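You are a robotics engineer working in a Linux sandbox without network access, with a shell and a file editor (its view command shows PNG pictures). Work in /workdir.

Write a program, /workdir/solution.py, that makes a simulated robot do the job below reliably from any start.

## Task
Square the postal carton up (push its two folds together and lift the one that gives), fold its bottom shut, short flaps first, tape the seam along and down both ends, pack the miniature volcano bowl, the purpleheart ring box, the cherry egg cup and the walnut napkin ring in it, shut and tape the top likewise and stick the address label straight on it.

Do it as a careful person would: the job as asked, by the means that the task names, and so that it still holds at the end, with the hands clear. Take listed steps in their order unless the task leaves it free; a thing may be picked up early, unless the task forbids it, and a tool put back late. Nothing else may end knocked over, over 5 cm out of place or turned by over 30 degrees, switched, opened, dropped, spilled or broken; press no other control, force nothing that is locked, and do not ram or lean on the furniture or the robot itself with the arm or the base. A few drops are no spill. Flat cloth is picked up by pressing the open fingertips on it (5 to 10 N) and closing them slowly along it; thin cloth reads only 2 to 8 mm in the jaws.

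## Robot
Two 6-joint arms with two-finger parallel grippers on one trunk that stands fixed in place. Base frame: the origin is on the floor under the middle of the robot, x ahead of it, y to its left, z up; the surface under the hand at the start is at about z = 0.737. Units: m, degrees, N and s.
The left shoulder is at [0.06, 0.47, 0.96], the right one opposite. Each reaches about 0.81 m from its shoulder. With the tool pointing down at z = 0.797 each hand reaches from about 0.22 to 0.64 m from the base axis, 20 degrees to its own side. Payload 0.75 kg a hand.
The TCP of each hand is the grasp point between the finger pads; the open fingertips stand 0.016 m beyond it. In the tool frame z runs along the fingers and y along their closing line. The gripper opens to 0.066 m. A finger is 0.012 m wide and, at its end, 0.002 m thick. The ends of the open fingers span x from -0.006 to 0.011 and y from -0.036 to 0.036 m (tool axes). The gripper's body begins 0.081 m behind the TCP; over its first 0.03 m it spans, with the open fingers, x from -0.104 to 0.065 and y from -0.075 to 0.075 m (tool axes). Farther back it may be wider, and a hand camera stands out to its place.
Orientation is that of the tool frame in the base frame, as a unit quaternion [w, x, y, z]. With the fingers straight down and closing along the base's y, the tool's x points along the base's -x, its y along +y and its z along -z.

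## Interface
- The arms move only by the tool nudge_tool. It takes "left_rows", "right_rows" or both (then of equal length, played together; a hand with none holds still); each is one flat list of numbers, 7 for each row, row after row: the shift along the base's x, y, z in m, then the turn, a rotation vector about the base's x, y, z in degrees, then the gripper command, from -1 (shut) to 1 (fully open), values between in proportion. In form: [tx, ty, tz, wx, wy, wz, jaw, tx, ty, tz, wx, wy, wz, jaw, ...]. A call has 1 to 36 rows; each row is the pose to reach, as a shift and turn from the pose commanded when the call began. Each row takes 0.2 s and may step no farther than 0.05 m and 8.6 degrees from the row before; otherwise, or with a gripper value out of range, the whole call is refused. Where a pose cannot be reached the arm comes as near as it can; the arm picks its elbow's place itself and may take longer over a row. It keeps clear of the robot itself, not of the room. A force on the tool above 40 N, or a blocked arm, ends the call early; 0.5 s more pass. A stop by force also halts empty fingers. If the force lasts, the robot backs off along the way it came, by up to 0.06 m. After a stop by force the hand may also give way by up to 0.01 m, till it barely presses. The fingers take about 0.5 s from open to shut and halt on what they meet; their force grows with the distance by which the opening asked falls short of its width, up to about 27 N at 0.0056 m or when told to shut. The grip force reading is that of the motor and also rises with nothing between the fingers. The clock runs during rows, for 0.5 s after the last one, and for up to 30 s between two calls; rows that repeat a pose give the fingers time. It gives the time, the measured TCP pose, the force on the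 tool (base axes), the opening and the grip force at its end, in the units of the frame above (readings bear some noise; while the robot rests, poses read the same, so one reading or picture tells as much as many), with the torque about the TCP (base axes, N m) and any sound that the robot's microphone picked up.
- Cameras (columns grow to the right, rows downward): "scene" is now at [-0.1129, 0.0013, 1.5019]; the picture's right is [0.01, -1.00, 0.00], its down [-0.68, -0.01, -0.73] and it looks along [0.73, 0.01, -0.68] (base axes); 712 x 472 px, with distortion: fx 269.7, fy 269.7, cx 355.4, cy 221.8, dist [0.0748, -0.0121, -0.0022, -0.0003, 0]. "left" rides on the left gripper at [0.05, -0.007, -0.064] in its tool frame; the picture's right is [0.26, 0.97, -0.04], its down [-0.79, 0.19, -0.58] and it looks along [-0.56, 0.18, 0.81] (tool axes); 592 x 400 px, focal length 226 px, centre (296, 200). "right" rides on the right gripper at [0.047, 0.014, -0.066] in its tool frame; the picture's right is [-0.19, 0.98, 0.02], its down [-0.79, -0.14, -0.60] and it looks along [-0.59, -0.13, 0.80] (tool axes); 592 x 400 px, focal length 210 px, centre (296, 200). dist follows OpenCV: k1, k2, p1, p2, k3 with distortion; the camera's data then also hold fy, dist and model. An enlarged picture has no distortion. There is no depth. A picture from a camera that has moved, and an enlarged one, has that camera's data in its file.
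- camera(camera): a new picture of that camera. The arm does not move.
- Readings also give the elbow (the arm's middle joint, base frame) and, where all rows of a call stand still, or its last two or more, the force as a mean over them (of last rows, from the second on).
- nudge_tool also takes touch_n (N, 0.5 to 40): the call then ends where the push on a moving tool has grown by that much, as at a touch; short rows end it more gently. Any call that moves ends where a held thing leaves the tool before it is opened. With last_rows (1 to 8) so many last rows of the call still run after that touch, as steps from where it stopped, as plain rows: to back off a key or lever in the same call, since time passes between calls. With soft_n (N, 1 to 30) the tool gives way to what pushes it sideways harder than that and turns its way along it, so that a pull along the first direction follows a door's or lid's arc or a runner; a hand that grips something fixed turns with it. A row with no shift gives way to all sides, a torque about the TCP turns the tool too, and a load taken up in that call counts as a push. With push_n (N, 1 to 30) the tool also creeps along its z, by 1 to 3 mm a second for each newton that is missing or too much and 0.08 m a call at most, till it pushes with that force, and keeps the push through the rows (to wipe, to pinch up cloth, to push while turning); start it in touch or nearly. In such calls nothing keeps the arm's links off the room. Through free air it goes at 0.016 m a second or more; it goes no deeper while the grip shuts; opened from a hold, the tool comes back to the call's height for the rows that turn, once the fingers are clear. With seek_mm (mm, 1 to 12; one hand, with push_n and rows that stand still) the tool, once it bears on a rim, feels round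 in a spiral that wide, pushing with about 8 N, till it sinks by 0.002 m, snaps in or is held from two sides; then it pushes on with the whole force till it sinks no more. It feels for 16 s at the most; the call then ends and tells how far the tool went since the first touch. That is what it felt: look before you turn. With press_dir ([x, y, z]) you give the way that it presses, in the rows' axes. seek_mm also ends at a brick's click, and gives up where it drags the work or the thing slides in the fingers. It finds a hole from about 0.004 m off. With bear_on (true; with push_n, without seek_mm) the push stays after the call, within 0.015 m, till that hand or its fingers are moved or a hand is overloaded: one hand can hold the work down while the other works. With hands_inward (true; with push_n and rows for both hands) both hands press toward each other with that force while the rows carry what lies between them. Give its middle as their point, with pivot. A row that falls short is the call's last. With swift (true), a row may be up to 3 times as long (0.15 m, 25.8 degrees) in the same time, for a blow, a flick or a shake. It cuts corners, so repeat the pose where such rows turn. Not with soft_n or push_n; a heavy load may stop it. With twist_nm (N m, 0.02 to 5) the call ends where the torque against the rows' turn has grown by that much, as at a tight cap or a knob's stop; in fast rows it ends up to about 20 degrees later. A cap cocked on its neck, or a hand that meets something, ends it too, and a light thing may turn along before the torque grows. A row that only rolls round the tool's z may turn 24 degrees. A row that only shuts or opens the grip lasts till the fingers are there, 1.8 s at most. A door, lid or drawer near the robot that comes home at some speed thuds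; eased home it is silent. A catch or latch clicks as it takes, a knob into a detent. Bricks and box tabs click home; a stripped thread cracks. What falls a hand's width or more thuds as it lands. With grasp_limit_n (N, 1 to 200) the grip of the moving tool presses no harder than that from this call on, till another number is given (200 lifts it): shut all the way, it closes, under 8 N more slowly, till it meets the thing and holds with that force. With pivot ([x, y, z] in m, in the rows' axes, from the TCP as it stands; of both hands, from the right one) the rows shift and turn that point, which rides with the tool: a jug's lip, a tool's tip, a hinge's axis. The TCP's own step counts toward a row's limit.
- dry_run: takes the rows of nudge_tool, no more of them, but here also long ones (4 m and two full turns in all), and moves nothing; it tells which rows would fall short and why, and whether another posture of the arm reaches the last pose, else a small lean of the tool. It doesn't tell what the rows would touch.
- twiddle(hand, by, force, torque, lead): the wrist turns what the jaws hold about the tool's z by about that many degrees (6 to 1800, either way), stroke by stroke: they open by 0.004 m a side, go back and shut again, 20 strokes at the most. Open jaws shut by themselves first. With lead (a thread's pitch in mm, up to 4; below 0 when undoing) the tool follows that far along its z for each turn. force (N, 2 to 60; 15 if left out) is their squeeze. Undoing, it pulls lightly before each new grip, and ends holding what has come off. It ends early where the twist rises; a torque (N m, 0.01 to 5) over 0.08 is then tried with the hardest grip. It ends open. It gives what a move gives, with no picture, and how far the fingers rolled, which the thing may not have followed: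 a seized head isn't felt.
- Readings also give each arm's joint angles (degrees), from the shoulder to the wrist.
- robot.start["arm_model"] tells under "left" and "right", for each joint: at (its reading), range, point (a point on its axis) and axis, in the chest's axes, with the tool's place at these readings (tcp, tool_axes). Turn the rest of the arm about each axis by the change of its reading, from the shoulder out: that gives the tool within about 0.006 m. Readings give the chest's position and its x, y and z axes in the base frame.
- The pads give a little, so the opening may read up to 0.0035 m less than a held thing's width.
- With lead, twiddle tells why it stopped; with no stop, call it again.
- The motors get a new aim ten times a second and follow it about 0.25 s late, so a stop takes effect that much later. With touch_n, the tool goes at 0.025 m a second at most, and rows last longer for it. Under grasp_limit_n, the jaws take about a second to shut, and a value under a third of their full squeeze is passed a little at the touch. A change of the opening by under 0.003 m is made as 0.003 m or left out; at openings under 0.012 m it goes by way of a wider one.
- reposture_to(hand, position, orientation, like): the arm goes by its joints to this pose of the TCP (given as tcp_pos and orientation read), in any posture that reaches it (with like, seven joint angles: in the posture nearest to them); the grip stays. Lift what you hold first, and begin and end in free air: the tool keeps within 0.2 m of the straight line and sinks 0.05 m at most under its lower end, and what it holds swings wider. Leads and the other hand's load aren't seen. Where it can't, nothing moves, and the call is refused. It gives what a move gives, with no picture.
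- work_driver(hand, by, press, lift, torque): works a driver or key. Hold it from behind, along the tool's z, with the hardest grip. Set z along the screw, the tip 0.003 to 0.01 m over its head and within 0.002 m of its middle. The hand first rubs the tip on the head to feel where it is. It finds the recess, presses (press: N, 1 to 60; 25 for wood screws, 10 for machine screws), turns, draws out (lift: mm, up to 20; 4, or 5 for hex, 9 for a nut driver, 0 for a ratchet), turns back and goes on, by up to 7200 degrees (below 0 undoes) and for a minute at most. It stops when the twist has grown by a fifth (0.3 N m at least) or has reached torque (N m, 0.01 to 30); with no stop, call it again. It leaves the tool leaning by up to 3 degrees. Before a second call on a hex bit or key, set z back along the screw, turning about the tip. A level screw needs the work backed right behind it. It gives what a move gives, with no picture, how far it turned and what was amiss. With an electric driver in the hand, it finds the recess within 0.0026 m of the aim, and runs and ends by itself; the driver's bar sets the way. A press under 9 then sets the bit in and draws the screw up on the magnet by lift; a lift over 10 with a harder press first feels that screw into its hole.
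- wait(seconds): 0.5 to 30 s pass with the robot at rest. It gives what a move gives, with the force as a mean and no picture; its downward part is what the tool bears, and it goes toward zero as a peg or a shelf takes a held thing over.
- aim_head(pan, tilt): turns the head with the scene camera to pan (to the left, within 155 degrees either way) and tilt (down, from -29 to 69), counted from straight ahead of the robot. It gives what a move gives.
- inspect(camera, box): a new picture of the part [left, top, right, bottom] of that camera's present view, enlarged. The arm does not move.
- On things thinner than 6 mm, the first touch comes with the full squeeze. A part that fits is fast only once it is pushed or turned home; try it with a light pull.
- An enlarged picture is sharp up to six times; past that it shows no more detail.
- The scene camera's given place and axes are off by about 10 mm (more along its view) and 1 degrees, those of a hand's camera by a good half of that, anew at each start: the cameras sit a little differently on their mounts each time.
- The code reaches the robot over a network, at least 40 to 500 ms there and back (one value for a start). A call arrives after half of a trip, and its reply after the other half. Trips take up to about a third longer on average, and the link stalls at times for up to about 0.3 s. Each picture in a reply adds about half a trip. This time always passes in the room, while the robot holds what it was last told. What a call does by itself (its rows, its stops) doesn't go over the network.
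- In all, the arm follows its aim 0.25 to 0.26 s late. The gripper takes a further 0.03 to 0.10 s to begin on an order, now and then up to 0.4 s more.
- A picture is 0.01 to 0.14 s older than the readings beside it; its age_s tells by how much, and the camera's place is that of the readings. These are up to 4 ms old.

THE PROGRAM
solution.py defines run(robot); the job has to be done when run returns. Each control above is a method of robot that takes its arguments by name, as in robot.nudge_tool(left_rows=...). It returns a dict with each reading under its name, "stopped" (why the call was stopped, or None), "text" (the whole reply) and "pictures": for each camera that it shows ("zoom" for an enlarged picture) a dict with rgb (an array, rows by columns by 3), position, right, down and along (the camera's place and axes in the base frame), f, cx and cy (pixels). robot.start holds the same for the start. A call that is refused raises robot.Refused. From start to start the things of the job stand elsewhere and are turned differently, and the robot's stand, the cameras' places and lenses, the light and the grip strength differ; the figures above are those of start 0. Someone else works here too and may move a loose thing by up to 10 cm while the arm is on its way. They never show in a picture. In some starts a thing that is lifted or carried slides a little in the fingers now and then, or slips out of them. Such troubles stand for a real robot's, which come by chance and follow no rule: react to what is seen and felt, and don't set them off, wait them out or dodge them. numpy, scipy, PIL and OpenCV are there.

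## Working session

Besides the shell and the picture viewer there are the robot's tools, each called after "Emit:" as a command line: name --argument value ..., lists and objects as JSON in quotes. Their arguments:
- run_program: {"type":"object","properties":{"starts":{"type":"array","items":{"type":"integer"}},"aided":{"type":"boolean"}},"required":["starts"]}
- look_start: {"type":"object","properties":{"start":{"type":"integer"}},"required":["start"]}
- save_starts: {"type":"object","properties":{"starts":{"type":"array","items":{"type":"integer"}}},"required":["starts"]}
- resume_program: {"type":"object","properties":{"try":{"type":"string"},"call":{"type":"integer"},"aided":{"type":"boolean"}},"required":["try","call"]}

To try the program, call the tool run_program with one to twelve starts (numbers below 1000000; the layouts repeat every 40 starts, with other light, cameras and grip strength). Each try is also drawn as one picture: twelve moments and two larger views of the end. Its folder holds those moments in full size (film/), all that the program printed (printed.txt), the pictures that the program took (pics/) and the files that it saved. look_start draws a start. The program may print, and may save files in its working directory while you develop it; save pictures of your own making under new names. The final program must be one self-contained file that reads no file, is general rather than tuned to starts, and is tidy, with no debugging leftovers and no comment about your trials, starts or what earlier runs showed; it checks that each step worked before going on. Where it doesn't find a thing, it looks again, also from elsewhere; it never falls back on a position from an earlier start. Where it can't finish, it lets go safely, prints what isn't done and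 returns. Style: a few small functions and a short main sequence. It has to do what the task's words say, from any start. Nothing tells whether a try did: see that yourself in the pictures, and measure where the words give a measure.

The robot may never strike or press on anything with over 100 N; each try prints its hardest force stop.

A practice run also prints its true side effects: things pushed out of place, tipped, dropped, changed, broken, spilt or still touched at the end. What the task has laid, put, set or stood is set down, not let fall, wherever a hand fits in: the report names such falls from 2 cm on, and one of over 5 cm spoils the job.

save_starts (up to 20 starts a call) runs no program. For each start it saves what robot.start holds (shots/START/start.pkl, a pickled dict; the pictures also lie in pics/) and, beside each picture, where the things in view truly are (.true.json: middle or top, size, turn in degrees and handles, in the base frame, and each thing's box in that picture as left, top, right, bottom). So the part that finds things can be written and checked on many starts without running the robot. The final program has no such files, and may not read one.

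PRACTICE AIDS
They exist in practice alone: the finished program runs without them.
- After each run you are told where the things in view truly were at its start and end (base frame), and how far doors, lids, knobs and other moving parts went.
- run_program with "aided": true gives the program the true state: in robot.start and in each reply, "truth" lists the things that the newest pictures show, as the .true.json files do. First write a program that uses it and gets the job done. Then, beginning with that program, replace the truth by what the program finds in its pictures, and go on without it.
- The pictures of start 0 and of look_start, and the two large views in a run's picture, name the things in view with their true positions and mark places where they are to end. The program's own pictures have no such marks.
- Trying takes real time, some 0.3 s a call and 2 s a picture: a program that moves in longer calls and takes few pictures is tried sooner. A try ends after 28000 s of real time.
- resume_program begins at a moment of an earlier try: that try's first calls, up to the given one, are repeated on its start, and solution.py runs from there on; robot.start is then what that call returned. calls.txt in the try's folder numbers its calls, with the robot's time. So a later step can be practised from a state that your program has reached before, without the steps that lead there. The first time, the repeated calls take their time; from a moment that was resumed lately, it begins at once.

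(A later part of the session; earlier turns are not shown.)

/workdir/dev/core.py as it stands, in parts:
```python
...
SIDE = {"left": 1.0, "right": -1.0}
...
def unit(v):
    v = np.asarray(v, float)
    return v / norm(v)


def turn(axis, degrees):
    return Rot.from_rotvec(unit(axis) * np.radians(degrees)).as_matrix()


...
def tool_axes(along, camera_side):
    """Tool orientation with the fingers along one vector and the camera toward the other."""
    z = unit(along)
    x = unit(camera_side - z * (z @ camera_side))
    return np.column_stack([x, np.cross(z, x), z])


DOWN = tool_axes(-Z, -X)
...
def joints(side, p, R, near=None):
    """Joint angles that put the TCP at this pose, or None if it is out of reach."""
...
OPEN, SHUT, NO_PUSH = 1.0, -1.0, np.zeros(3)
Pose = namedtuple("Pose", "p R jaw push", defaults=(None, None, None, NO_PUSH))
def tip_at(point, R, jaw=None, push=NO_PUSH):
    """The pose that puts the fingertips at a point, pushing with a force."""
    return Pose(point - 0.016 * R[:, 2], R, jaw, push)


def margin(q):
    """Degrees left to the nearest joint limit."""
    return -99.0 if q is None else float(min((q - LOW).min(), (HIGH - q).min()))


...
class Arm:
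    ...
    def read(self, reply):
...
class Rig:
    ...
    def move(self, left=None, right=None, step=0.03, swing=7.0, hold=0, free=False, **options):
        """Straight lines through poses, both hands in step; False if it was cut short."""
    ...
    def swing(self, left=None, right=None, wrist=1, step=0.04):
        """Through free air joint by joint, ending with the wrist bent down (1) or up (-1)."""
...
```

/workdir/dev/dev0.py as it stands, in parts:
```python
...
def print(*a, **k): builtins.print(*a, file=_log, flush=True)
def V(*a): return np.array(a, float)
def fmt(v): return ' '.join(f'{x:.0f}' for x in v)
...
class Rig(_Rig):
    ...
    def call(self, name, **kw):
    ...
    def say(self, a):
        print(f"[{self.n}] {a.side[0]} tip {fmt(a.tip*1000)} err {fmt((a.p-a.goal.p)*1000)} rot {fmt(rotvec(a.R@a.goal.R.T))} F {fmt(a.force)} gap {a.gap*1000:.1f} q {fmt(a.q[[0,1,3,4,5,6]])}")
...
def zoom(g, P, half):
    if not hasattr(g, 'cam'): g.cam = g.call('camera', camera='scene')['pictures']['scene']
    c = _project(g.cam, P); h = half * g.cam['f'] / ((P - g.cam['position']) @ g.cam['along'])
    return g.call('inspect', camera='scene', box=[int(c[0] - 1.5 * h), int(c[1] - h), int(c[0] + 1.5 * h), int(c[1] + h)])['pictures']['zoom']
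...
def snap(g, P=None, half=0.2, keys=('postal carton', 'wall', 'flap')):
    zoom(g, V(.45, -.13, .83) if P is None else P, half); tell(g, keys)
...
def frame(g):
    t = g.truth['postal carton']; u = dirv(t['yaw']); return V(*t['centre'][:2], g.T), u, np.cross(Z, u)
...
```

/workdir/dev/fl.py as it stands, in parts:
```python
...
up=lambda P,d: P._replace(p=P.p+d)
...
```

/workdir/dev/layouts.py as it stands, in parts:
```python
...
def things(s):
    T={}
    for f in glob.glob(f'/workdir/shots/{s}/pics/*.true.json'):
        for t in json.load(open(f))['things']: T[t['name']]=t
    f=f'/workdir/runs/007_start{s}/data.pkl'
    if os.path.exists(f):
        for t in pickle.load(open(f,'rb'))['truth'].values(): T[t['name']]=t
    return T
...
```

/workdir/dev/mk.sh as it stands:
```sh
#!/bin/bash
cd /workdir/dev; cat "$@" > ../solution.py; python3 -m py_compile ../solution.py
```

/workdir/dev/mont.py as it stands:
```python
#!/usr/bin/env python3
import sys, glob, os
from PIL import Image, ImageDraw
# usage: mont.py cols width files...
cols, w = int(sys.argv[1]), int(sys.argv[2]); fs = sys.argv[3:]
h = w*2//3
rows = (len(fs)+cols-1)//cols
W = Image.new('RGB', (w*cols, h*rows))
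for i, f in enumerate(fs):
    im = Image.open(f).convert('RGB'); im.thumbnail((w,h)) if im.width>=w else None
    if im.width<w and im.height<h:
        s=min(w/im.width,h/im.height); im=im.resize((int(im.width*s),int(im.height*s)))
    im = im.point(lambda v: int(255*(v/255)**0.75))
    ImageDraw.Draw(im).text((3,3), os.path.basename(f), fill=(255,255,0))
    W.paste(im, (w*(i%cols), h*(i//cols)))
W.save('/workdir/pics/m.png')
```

View /workdir/pics/m.png

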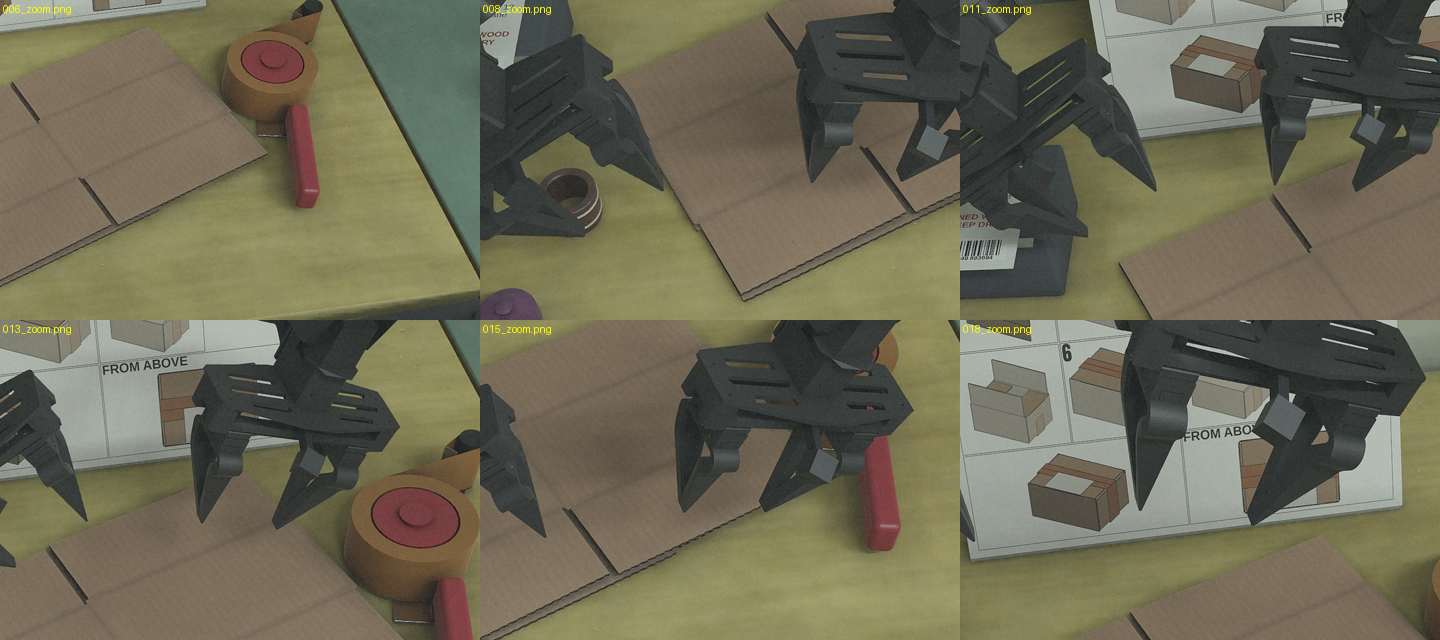

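```bash
cd /workdir/dev
cat > plan.py <<'E'


Solid = namedtuple("Solid", "centre along half round top")
PLATFORM = Solid(np.zeros(3), X, (0.165, 0.7), 0.0, 0.835)
FINGER = np.array([(x * s, y, z, r) for s in (1, -1) for x, y, z, r in (
    (4, 1, 14, 2), (7, 4, 0, 4.5), (9, 7, -15, 7.5), (11, 12, -35, 12), (13, 12, -58, 13))]) / 1000
BODY = np.array([(0, y, z, 18) for y in range(-60, 61, 30) for z in (-89, -118)] + [
    (0, 0, -150, 35), (0, 0, -195, 38), (-42, 0, -125, 18), (-88, 0, -120, 26), (52, 0, -78, 12)]) / 1000


def heading(degrees):
    return turn(Z, degrees) @ X


def axes(along):
    """Level axes: along, to its left, and up."""
    return np.column_stack([along, np.cross(Z, along), Z])


def balls(pose):
    """The hand as a set of balls: their centres and radii."""
    finger = FINGER + [0, (pose.jaw + 1) * 0.0165, 0, 0]
    both = np.vstack([finger, finger * [1, -1, 1, 1], BODY])
    return pose.p + both[:, :3] @ pose.R.T, both[:, 3]


def distance(points, solid):
    """How far points are from an upright block with rounded corners."""
    d = np.abs((points - solid.centre) @ axes(solid.along))[..., :2] - solid.half
    side = norm(np.maximum(d, 0), axis=-1) + np.minimum(d.max(-1), 0) - solid.round
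    over = points[..., 2] - solid.top
    return np.hypot(np.maximum(side, 0), np.maximum(over, 0)) + np.minimum(np.maximum(side, over), 0)


def clearance(pose, solids):
    centres, radii = balls(pose)
    return min((distance(centres, solid) - radii).min() for solid in [PLATFORM, *solids])


def ease(arm, poses, solids=()):
    """Above 0 if the arm reaches these poses and touches nothing; 1 with room to spare."""
    worst = 1.0
    for pose in poses:
        q = joints(arm.side, pose.p, pose.R)
        if margin(q) < 0:
            return -9.0
        worst = min(worst, margin(q) / 10, (q[5] - 15) / 12, clearance(pose, solids) / 0.015)
    return worst


def shifted(pose, by):
    return pose._replace(p=pose.p + by)


def moved(pose, R, about, to):
    """A pose that rides on a thing which turns about a point and takes that point to another."""
    return pose._replace(p=to + R @ (pose.p - about), R=R @ pose.R, push=R @ pose.push)


def finger_at(point, R, side, push=NO_PUSH, gap=0.066):
    """The pose that puts the tip of one open finger, that toward a side, at a point."""
    return tip_at(point - gap / 2 * R[:, 1] * np.sign(R[:, 1] @ side), R, gap / 0.033 - 1, push)
E
cat > true.py <<'E'
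def solids_of(truth,T):
    out={}
    for n,t in truth.items():
        if 'size' not in t or 'centre' not in t or 'postal' in n or n in('address label','duster'): continue
        c=V(*t['centre'][:2],T); a=heading(t.get('yaw',0)); top=t['foot_top_z'][1]; M=axes(a); s=t['size']
        if 'gun' in n:
            out['handle']=Solid(c+M@V(-.089,-.017,0),a,(.064,.011),0,T+.044); out['roll']=Solid(c+M@V(.038,.009,0),a,(0,0),.053,top); out['roller']=Solid(c+M@V(.12,-.04,0),a,(.02,.01),.012,top)
        elif any(k in n for k in('ring','cup')): out[n]=Solid(c,a,(0,0),s[0]/2,top)
        elif 'bowl' in n: out[n]=Solid(c,a,((s[0]-s[1])/2,0),s[1]/2,top)
        else: out[n]=Solid(c,a,(s[0]/2,s[1]/2 if 'leaflet' not in n else .03),0,top)
    return out
E
cat > off.py <<'E'
import os; os.chdir('/tmp')
for f in ('core','plan','dev0','true'): exec(open(f'/workdir/dev/{f}.py').read())
del print
import sys; sys.path.insert(0,'/workdir/dev')
from layouts import things
from types import SimpleNamespace as NS
LA,RA=NS(side='left'),NS(side='right')
E
cat > /tmp/a.py <<'E'
exec(open('/workdir/dev/off.py').read())
for s in range(20):
    tr=things(s)
    if 'postal carton' not in tr: continue
    t=tr['postal carton']; T=t['foot_top_z'][0]; S=solids_of(tr,T); u=heading(t['yaw']); v=np.cross(Z,u); m=V(*t['centre'][:2],T)+.075*u
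    best=None
    for off in (0,-.015,.015,-.03,.03,-.04,.04):
        r=[]
        for arm,k in((LA,1),(RA,-1)):
            c=[]
            for l,sl in product((18,25,32),(0,10,-10,20,30,40)):
                R=lambda l:turn(v,-k*l)@turn(u,sl)@tool_axes(-Z,-v)
                P=[finger_at(m-k*.188*u+off*v+.004*Z,R(l),-k*u),finger_at(m-k*.178*u+off*v+.004*Z,R(l),-k*u),finger_at(m-k*.175*u+off*v+.03*Z,R(35),-k*u)]
                c.append((ease(arm,P,S.values())-l/200-abs(sl)/100,l,sl,min(S,key=lambda n:clearance(P[0],[S[n]]))[-8:],round(clearance(P[0],S.values())*1000)))
            r.append(max(c))
        sc=min(r[0][0],r[1][0])-abs(off)*5
        if best is None or sc>best[0]: best=(sc,off,r)
    print(s,t['yaw'],fmt(m*1000),'off',best[1],[(round(float(x[0]),2),)+x[1:] for x in best[2]],tr.get('postal carton left wall',{}).get('now'),t['size'])
E
python3 /tmp/a.py
```

```text
0 -94.0 462 -188 737 off 0 [(0.78, 25, 10, ' egg cup', 31), (0.91, 18, 0, 'ano bowl', 220)] None [0.21, 0.101, 0.004]
1 -71.0 498 -138 742 off 0.04 [(0.91, 18, 0, 'kin ring', 18), (0.28, 18, 0, 'roll', 6)] 2.0 [0.21, 0.101, 0.004]
2 -85.0 400 -125 732 off 0.03 [(0.11, 18, -10, 'ano bowl', 5), (0.21, 32, 40, 'roll', 12)] 2.0 [0.21, 0.101, 0.004]
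3 -74.0 446 -250 742 off -0.015 [(0.24, 25, 30, 'kin ring', 12), (0.81, 18, -10, 'roll', 19)] 2.0 [0.21, 0.101, 0.004]
4 -87.0 364 -232 741 off 0.015 [(0.81, 18, 0, 'kin ring', 16), (0.91, 18, 0, 'ano bowl', 160)] 2.0 [0.21, 0.101, 0.004]
5 -73.0 418 -107 732 off -0.04 [(0.77, 18, -10, 'ring box', 44), (0.08, 18, 40, 'handle', 9)] 2.0 [0.21, 0.101, 0.004]
6 -95.0 472 -200 742 off -0.04 [(-0.47, 18, 20, 'ring box', -3), (0.91, 18, 0, 'roll', 18)] 2.0 [0.21, 0.101, 0.004]
7 -75.0 492 -196 735 off -0.04 [(0.66, 18, 0, 'kin ring', 13), (0.91, 18, 0, 'ano bowl', 275)] 2.0 [0.21, 0.101, 0.004]
8 -60.0 464 -136 739 off -0.04 [(0.71, 18, 20, ' egg cup', 31), (0.49, 18, 30, 'roll', 15)] 2.0 [0.21, 0.101, 0.004]
9 -97.0 421 -161 743 off 0 [(0.91, 18, 0, 'kin ring', 31), (0.91, 18, 0, 'ano bowl', 170)] None [0.21, 0.101, 0.004]
10 -79.0 434 -241 747 off -0.015 [(0.88, 25, 0, 'ring box', 22), (0.91, 18, 0, 'ano bowl', 227)] 2.0 [0.21, 0.101, 0.004]
11 -111.0 472 -171 740 off -0.015 [(0.64, 32, 20, 'l feeder', 17), (0.84, 32, 0, 'handle', 15)] 2.0 [0.21, 0.101, 0.004]
12 -87.0 378 -191 745 off 0.04 [(0.87, 18, 0, 'ring box', 14), (0.91, 18, 0, 'ano bowl', 199)] 2.0 [0.21, 0.101, 0.004]
13 -94.0 365 -205 738 off 0 [(0.91, 18, 0, 'kin ring', 30), (0.91, 18, 0, 'ano bowl', 123)] 2.0 [0.21, 0.101, 0.004]
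14 -85.0 430 -155 734 off 0 [(0.91, 18, 0, ' egg cup', 17), (0.91, 18, 0, 'ano bowl', 217)] 2.0 [0.21, 0.101, 0.004]
15 5.0 461 -157 741 off 0 [(-9.09, 18, 0, 'ano bowl', 33), (-9.09, 18, 0, 'l feeder', 90)] 2.0 [0.21, 0.101, 0.004]
16 -89.0 427 -205 748 off 0 [(0.88, 25, 0, 'ring box', 64), (0.91, 18, 0, 'ano bowl', 202)] 2.0 [0.21, 0.101, 0.004]
18 -111.0 385 -142 744 off 0.04 [(0.66, 18, 10, 'ano bowl', 15), (0.81, 18, -10, 'roll', 55)] 2.0 [0.21, 0.101, 0.004]
19 -85.0 349 -224 733 off 0 [(0.91, 18, 0, 'ring box', 47), (0.91, 18, 0, 'ano bowl', 136)] 2.0 [0.21, 0.101, 0.004]
```

```bash
cd /workdir/dev; cat > steps.py <<'E'


LONG, SHORT, WALL, FLAP, BOARD = 0.21, 0.15, 0.101, 0.075, 0.004


def both(g, pairs, **options):
    return g.move(*map(list, zip(*pairs)), **options)


def fold_axes(u, s, lean, side):
    v = np.cross(Z, u)
    return turn(v, -s * lean) @ turn(u, side) @ tool_axes(-Z, -v)


def fold_grip(g, middle, u, solids):
    """Where along the folds, and with which leans, both hands fit in best."""
    def best(arm, s, shift):
        fold = middle - s * 0.18 * u + shift * np.cross(Z, u) + BOARD * Z
        return max((ease(arm, [finger_at(fold - s * 0.008 * u, fold_axes(u, s, lean, side), -s * u),
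                               finger_at(fold + s * 0.005 * u + 0.025 * Z, fold_axes(u, s, 35, side), -s * u)], solids)
                    - lean / 200 - abs(side) / 100, lean, side) for lean, side in product((18, 25, 32), range(-10, 41, 10)))
    grips = [(shift, best(g.left, 1, shift), best(g.right, -1, shift)) for shift in np.linspace(-0.036, 0.036, 7)]
    shift, left, right = max(grips, key=lambda grip: min(grip[1][0], grip[2][0]) - 8 * abs(grip[0]))
    return shift, (left[1], right[1]), (left[2], right[2])


def on_folds(ends, leans, sides, force):
    """Both hands with one fingertip on a fold each, pushing them together."""
    way = unit(ends[1] - ends[0])
    u = unit(way * [1, 1, 0])
    return [finger_at(end, fold_axes(u, s, lean, side), -s * u, s * force * way)
            for s, end, lean, side in zip((1, -1), ends, leans, sides)]


def opened(angle):
    """Half the distance between the folds, and their height over the lowest edge, at this opening."""
    span = np.sqrt(LONG ** 2 + SHORT ** 2 + 2 * LONG * SHORT * np.cos(np.radians(angle)))
    return span / 2, LONG * SHORT * np.sin(np.radians(angle)) / span + BOARD


def lowest(arm):
    """Height of the lowest corner of the fingertips."""
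    return arm.tip[2] - abs(arm.R[2, 1]) * (arm.gap / 2 + 0.002) - abs(arm.R[2, 0]) * 0.006
E
cat > e4.py <<'E'
def survey(g):
    g.call('aim_head', pan=-10, tilt=52)
    g.swing(Pose(V(.25,.5,1.1),DOWN),Pose(V(.25,-.62,1.1),DOWN))
    for P,h in ((V(.4,.12,.75),.12),(V(.55,.2,.75),.14),(V(.5,-.46,.75),.1),(V(.45,-.15,.75),.2)): zoom(g,P,h)
    g.T=g.truth['postal carton']['foot_top_z'][0]
def run(robot):
    g=Rig(robot); survey(g); T=g.T; S=solids_of(g.truth,T); g.verbose=False
    c,u,v=frame(g); m=c+.075*u; K=('postal','left wall')
    shift,leans,sides=fold_grip(g,m,u,S.values()); print(shift,leans,sides)
    m=m+shift*v; E=lambda half,z,m=m,u=u: [m-s*half*u+h*Z for s,h in zip((1,-1),z)]
    both(g,[on_folds(E(.192,(.16,.16)),leans,sides,0)],free=True,step=.045)
    both(g,[on_folds(E(.192,(.03,.03)),leans,sides,0)],free=True)
    for z in (0,-.003,-.006):
        both(g,[on_folds(E(.192,(z,z)),leans,sides,0)],step=.008); print(z,[(round((lowest(a)-T)*1000,1),fmt(a.force)) for a in (g.left,g.right)])
    z0=V(*[a.tip[2]-abs(a.R[2,1])*.033-T for a in (g.left,g.right)]); z=z0+[.0035,.0085]
    for i in range(2):
        both(g,[on_folds(E(.189,z),leans,sides,0)],free=True); print([round((lowest(a)-T)*1000,1) for a in (g.left,g.right)])
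    def look(): snap(g,m+.04*Z,.17,K); g.say(g.left); g.say(g.right)
    both(g,[on_folds(E(.18,z),leans,sides,0),on_folds(E(.18,z),leans,sides,5)],step=.005); look()
    both(g,[on_folds(E(.18,z0+.03),(35,35),sides,6)],step=.008,swing=4); look()
    both(g,[on_folds(E(.178,z0+.035),(35,35),sides,14)],step=.008,hold=2); look()
    aim=V(.40,-.13,T)+shift*v; yaw=np.degrees(np.arctan2(u[1],u[0]))
    def at(a,F,l,t,h=0):
        half,z=opened(a); return on_folds(E(half,z0+z+h,m+(aim-m)*t,heading(yaw+(-95-yaw)*t)),l,V(*sides)*(1-t),F)
    both(g,[at(35,7,(40,35),0),at(55,5,(52,42),.1),at(80,4,(68,52),.35)],step=.012,swing=5); look()
    both(g,[at(105,4,(82,65),.7),at(130,4,(92,80),1)],step=.012,swing=5); m=aim+.08*Z; look()
    P=at(130,4,(90,90),1,.055); both(g,[P],step=.012,swing=5)
    c=aim+(opened(130)[1]+.055)*Z; u=heading(-95)
    both(g,[[moved(p,turn(u,-90*t),c,c) for p in P] for t in np.linspace(0,1,7)[1:]],step=.012,swing=5); look()
E
./mk.sh core.py plan.py dev0.py true.py steps.py e4.py; for s in 1 3 4 8 11 13; do python3 mock.py $s; done
```

```text
mock done
  !! limit 26 left -4 sing 63 45 36 0 100 -58 -63 -144
mock done
mock done
  !! limit 21 left -5 sing 20 58 30 0 111 180 30 -95
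mock done
mock done
mock done
```

```bash
cd /workdir/dev; python3 - <<'E'
s=open('plan.py').read()
s=s.replace("(q[5] - 15) / 12, clearance","(q[5] - 15) / 12, (165 - abs(q[4])) / 15, clearance")
open('plan.py','w').write(s)
E
cat > steps.py <<'E'


LONG, SHORT, WALL, FLAP, BOARD = 0.21, 0.15, 0.101, 0.075, 0.004
BENCH, SQUARE_YAW = np.array([0.40, -0.125, 0]), -100
# Stages of squaring: opening, lift, force, leans of the hands, share of the way to the bench place.
SQUARING = [(2, 0.025, 6, (35, 35), 0), (14, 0.01, 14, (35, 35), 0), (35, 0, 7, (38, 35), 0.05), (55, 0, 5, (48, 42), 0.35),
            (80, 0, 4, (64, 52), 0.8), (105, 0, 4, (80, 65), 1), (130, 0, 4, (92, 80), 1), (130, 0.055, 4, (90, 90), 1)]


def both(g, pairs, **options):
    return g.move(*map(list, zip(*pairs)), **options)


def bearing(v):
    return np.degrees(np.arctan2(v[1], v[0]))


def opened(angle):
    """Half the distance between the folds, and their height over the lowest edge, at this opening."""
    span = np.sqrt(LONG ** 2 + SHORT ** 2 + 2 * LONG * SHORT * np.cos(np.radians(angle)))
    return span / 2, LONG * SHORT * np.sin(np.radians(angle)) / span + BOARD


FoldGrip = namedtuple("FoldGrip", "s middle yaw shift lean side")


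def on_fold(grip, angle=0, lift=0.0, force=0.0, leans=None, share=0.0, out=0.0):
    """One hand with a fingertip on its fold of the carton, at a stage of squaring."""
    u, v, _ = axes(heading(grip.yaw + (SQUARE_YAW - grip.yaw) * share)).T
    half, height = opened(angle)
    middle = grip.middle + (BENCH - grip.middle) * [share, share, 0] + grip.shift * v + (height + lift) * Z
    lean = leans[grip.s < 0] if leans else grip.lean
    R = turn(v, -grip.s * lean) @ turn(u, grip.side * (1 - share)) @ tool_axes(-Z, -v)
    return finger_at(middle - grip.s * (half + out) * u, R, -grip.s * u, grip.s * force * u)


def fold_grips(g, middle, yaw, solids):
    """Where along the folds, and with which leans, both hands fit in best."""
    def best(arm, shift):
        grips = [FoldGrip(SIDE[arm.side], middle, yaw, shift, *leans) for leans in product((18, 25, 32), range(-20, 41, 10))]
        return max(((ease(arm, [on_fold(grip, out=0.008)] + [on_fold(grip, *stage) for stage in SQUARING[:5]], solids)
                     - grip.lean / 200 - abs(grip.side) / 100 - 8 * abs(shift), grip) for grip in grips), key=lambda pair: pair[0])
    pairs = [(best(g.left, shift), best(g.right, shift)) for shift in np.linspace(-0.036, 0.036, 5)]
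    left, right = max(pairs, key=lambda pair: min(pair[0][0], pair[1][0]))
    print('grips', left[0], left[1][3:], right[0], right[1][3:])
    return left[1], right[1]


def lowest(arm):
    """Height of the lowest corner of the fingertips."""
    return arm.tip[2] - abs(arm.R[2, 1]) * (arm.gap / 2 + 0.002) - abs(arm.R[2, 0]) * 0.006
E
cat >> true.py <<'E'
def survey(g):
    g.call('aim_head', pan=-10, tilt=52)
    g.swing(Pose(V(.25,.5,1.1),DOWN),Pose(V(.25,-.62,1.1),DOWN))
    for P,h in ((V(.4,.12,.75),.12),(V(.55,.2,.75),.14),(V(.5,-.46,.75),.1),(V(.45,-.15,.75),.2)): zoom(g,P,h)
    g.T=g.truth['postal carton']['foot_top_z'][0]
E
cat > e4.py <<'E'
def run(robot):
    g=Rig(robot); g.verbose=False; survey(g); T=g.T; S=solids_of(g.truth,T)
    c,u,v=frame(g); m=c+.075*u; K=('postal','left wall'); A=(g.left,g.right)
    G=fold_grips(g,m,bearing(u),S.values())
    P=lambda *a,**k:[on_fold(x,*a,**k) for x in G]
    both(g,[P(lift=.15,out=.012)],free=True,step=.045)
    both(g,[P(lift=.025,out=.012)],free=True)
    for z in (-.004,-.007,-.010):
        both(g,[P(lift=z,out=.012)],step=.008); print(z,[(fmt([(lowest(a)-T)*10000]),fmt(a.force[2:])) for a in A],end=' ')
    z0=[a.tip[2]-abs(a.R[2,1])*.033-T for a in A]; G=[x._replace(middle=m+z*Z) for x,z in zip(G,z0)]
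    Q=lambda **k:[on_fold(G[0],lift=0,**k),on_fold(G[1],lift=.005,**k)]
    for i in range(2):
        both(g,[Q(out=.009)],free=True); print(fmt([(lowest(a)-T)*10000 for a in A]),end=';')
    print()
    def look(): snap(g,m+.04*Z,.17,K); print('     ',[(fmt((a.p-a.goal.p)*1000)) for a in A])
    both(g,[Q(),Q(force=5)],step=.005)
    both(g,[P(*SQUARING[0])],step=.008,swing=4); look()
    both(g,[P(*SQUARING[1])],step=.008,hold=2); look()
    both(g,[P(*s) for s in SQUARING[2:7]],step=.012,swing=5); m=BENCH+(T+.1)*Z; look()
    E=P(*SQUARING[7]); both(g,[E],step=.012,swing=5)
    u=heading(SQUARE_YAW); c=BENCH+(T+opened(130)[1]+.055)*Z+G[0].shift*np.cross(Z,u)
    both(g,[[moved(p,turn(u,-90*t),c,c) for p in E] for t in np.linspace(0,1,7)[1:]],step=.012,swing=5); look()
E
./mk.sh core.py plan.py dev0.py true.py steps.py e4.py; for s in 1 3 4 8 11 13; do python3 mock.py $s; grep grips /tmp/log.txt; done
cat > all.sh <<'E'
#!/bin/bash
# usage: all.sh [width] [count per start] [grep for log] [first index]
cd /workdir; r=$(ls runs | sort -V | tail -1 | cut -d_ -f1); fs=""
for d in $(ls -d runs/${r}_* | sort -V); do echo "== $d"; grep -E "${3:-.}" $d/log.txt | cut -c1-200; tail -4 $d/printed.txt | cut -c1-200; fs="$fs $(ls $d/pics/*zoom.png | sort -V | tail -${4:-${2:-4}} | head -${2:-4})"; done
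dev/mont.py ${5:-${2:-4}} ${1:-300} $fs
E
chmod +x all.sh
```

```text
mock done
grips 0.6220000000000001 (np.float64(0.036), 18, 0) -0.21884929343263815 (np.float64(0.036), 18, 0)
  !! limit 8 left -99 sing 63 59 44 0 47 -5 70 77
  !! limit 15 left -1 sing 59 61 71 0 28 -7 61 81
mock done
grips 0.16005175689461934 (np.float64(0.0), 18, 10) 0.91 (np.float64(0.0), 18, 0)
mock done
grips 0.766 (np.float64(0.017999999999999995), 18, 0) 0.766 (np.float64(0.017999999999999995), 18, 0)
mock done
grips 0.422 (np.float64(-0.036), 18, -20) 0.08374529836033173 (np.float64(-0.036), 18, 30)
mock done
grips 0.531 (np.float64(-0.018), 25, 20) 0.696 (np.float64(-0.018), 32, 0)
mock done
grips 0.91 (np.float64(0.0), 18, 0) 0.91 (np.float64(0.0), 18, 0)
```

```bash
cd /workdir/dev; sed -i 's/\[on_fold(grip, out=0.008)\]/[on_fold(grip, lift=z, out=0.008) for z in (0.08, 0)]/' steps.py; sed -i 's/P(lift=.15,out=.012)\],free=True,step=.045)/P(lift=.16,leans=(35,35)),P(lift=.08,out=.012)],free=True,step=.045)/' e4.py; ./mk.sh core.py plan.py dev0.py true.py steps.py e4.py; for s in 3 11; do python3 mock.py $s; grep grips /tmp/log.txt; done
```

```text
  !! limit 15 left -1 sing 59 61 71 0 28 -7 61 81
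mock done
grips 0.16005175689461934 (np.float64(0.0), 18, 10) 0.91 (np.float64(0.0), 18, 0)
mock done
grips 0.531 (np.float64(-0.018), 25, 20) 0.696 (np.float64(-0.018), 32, 0)
```

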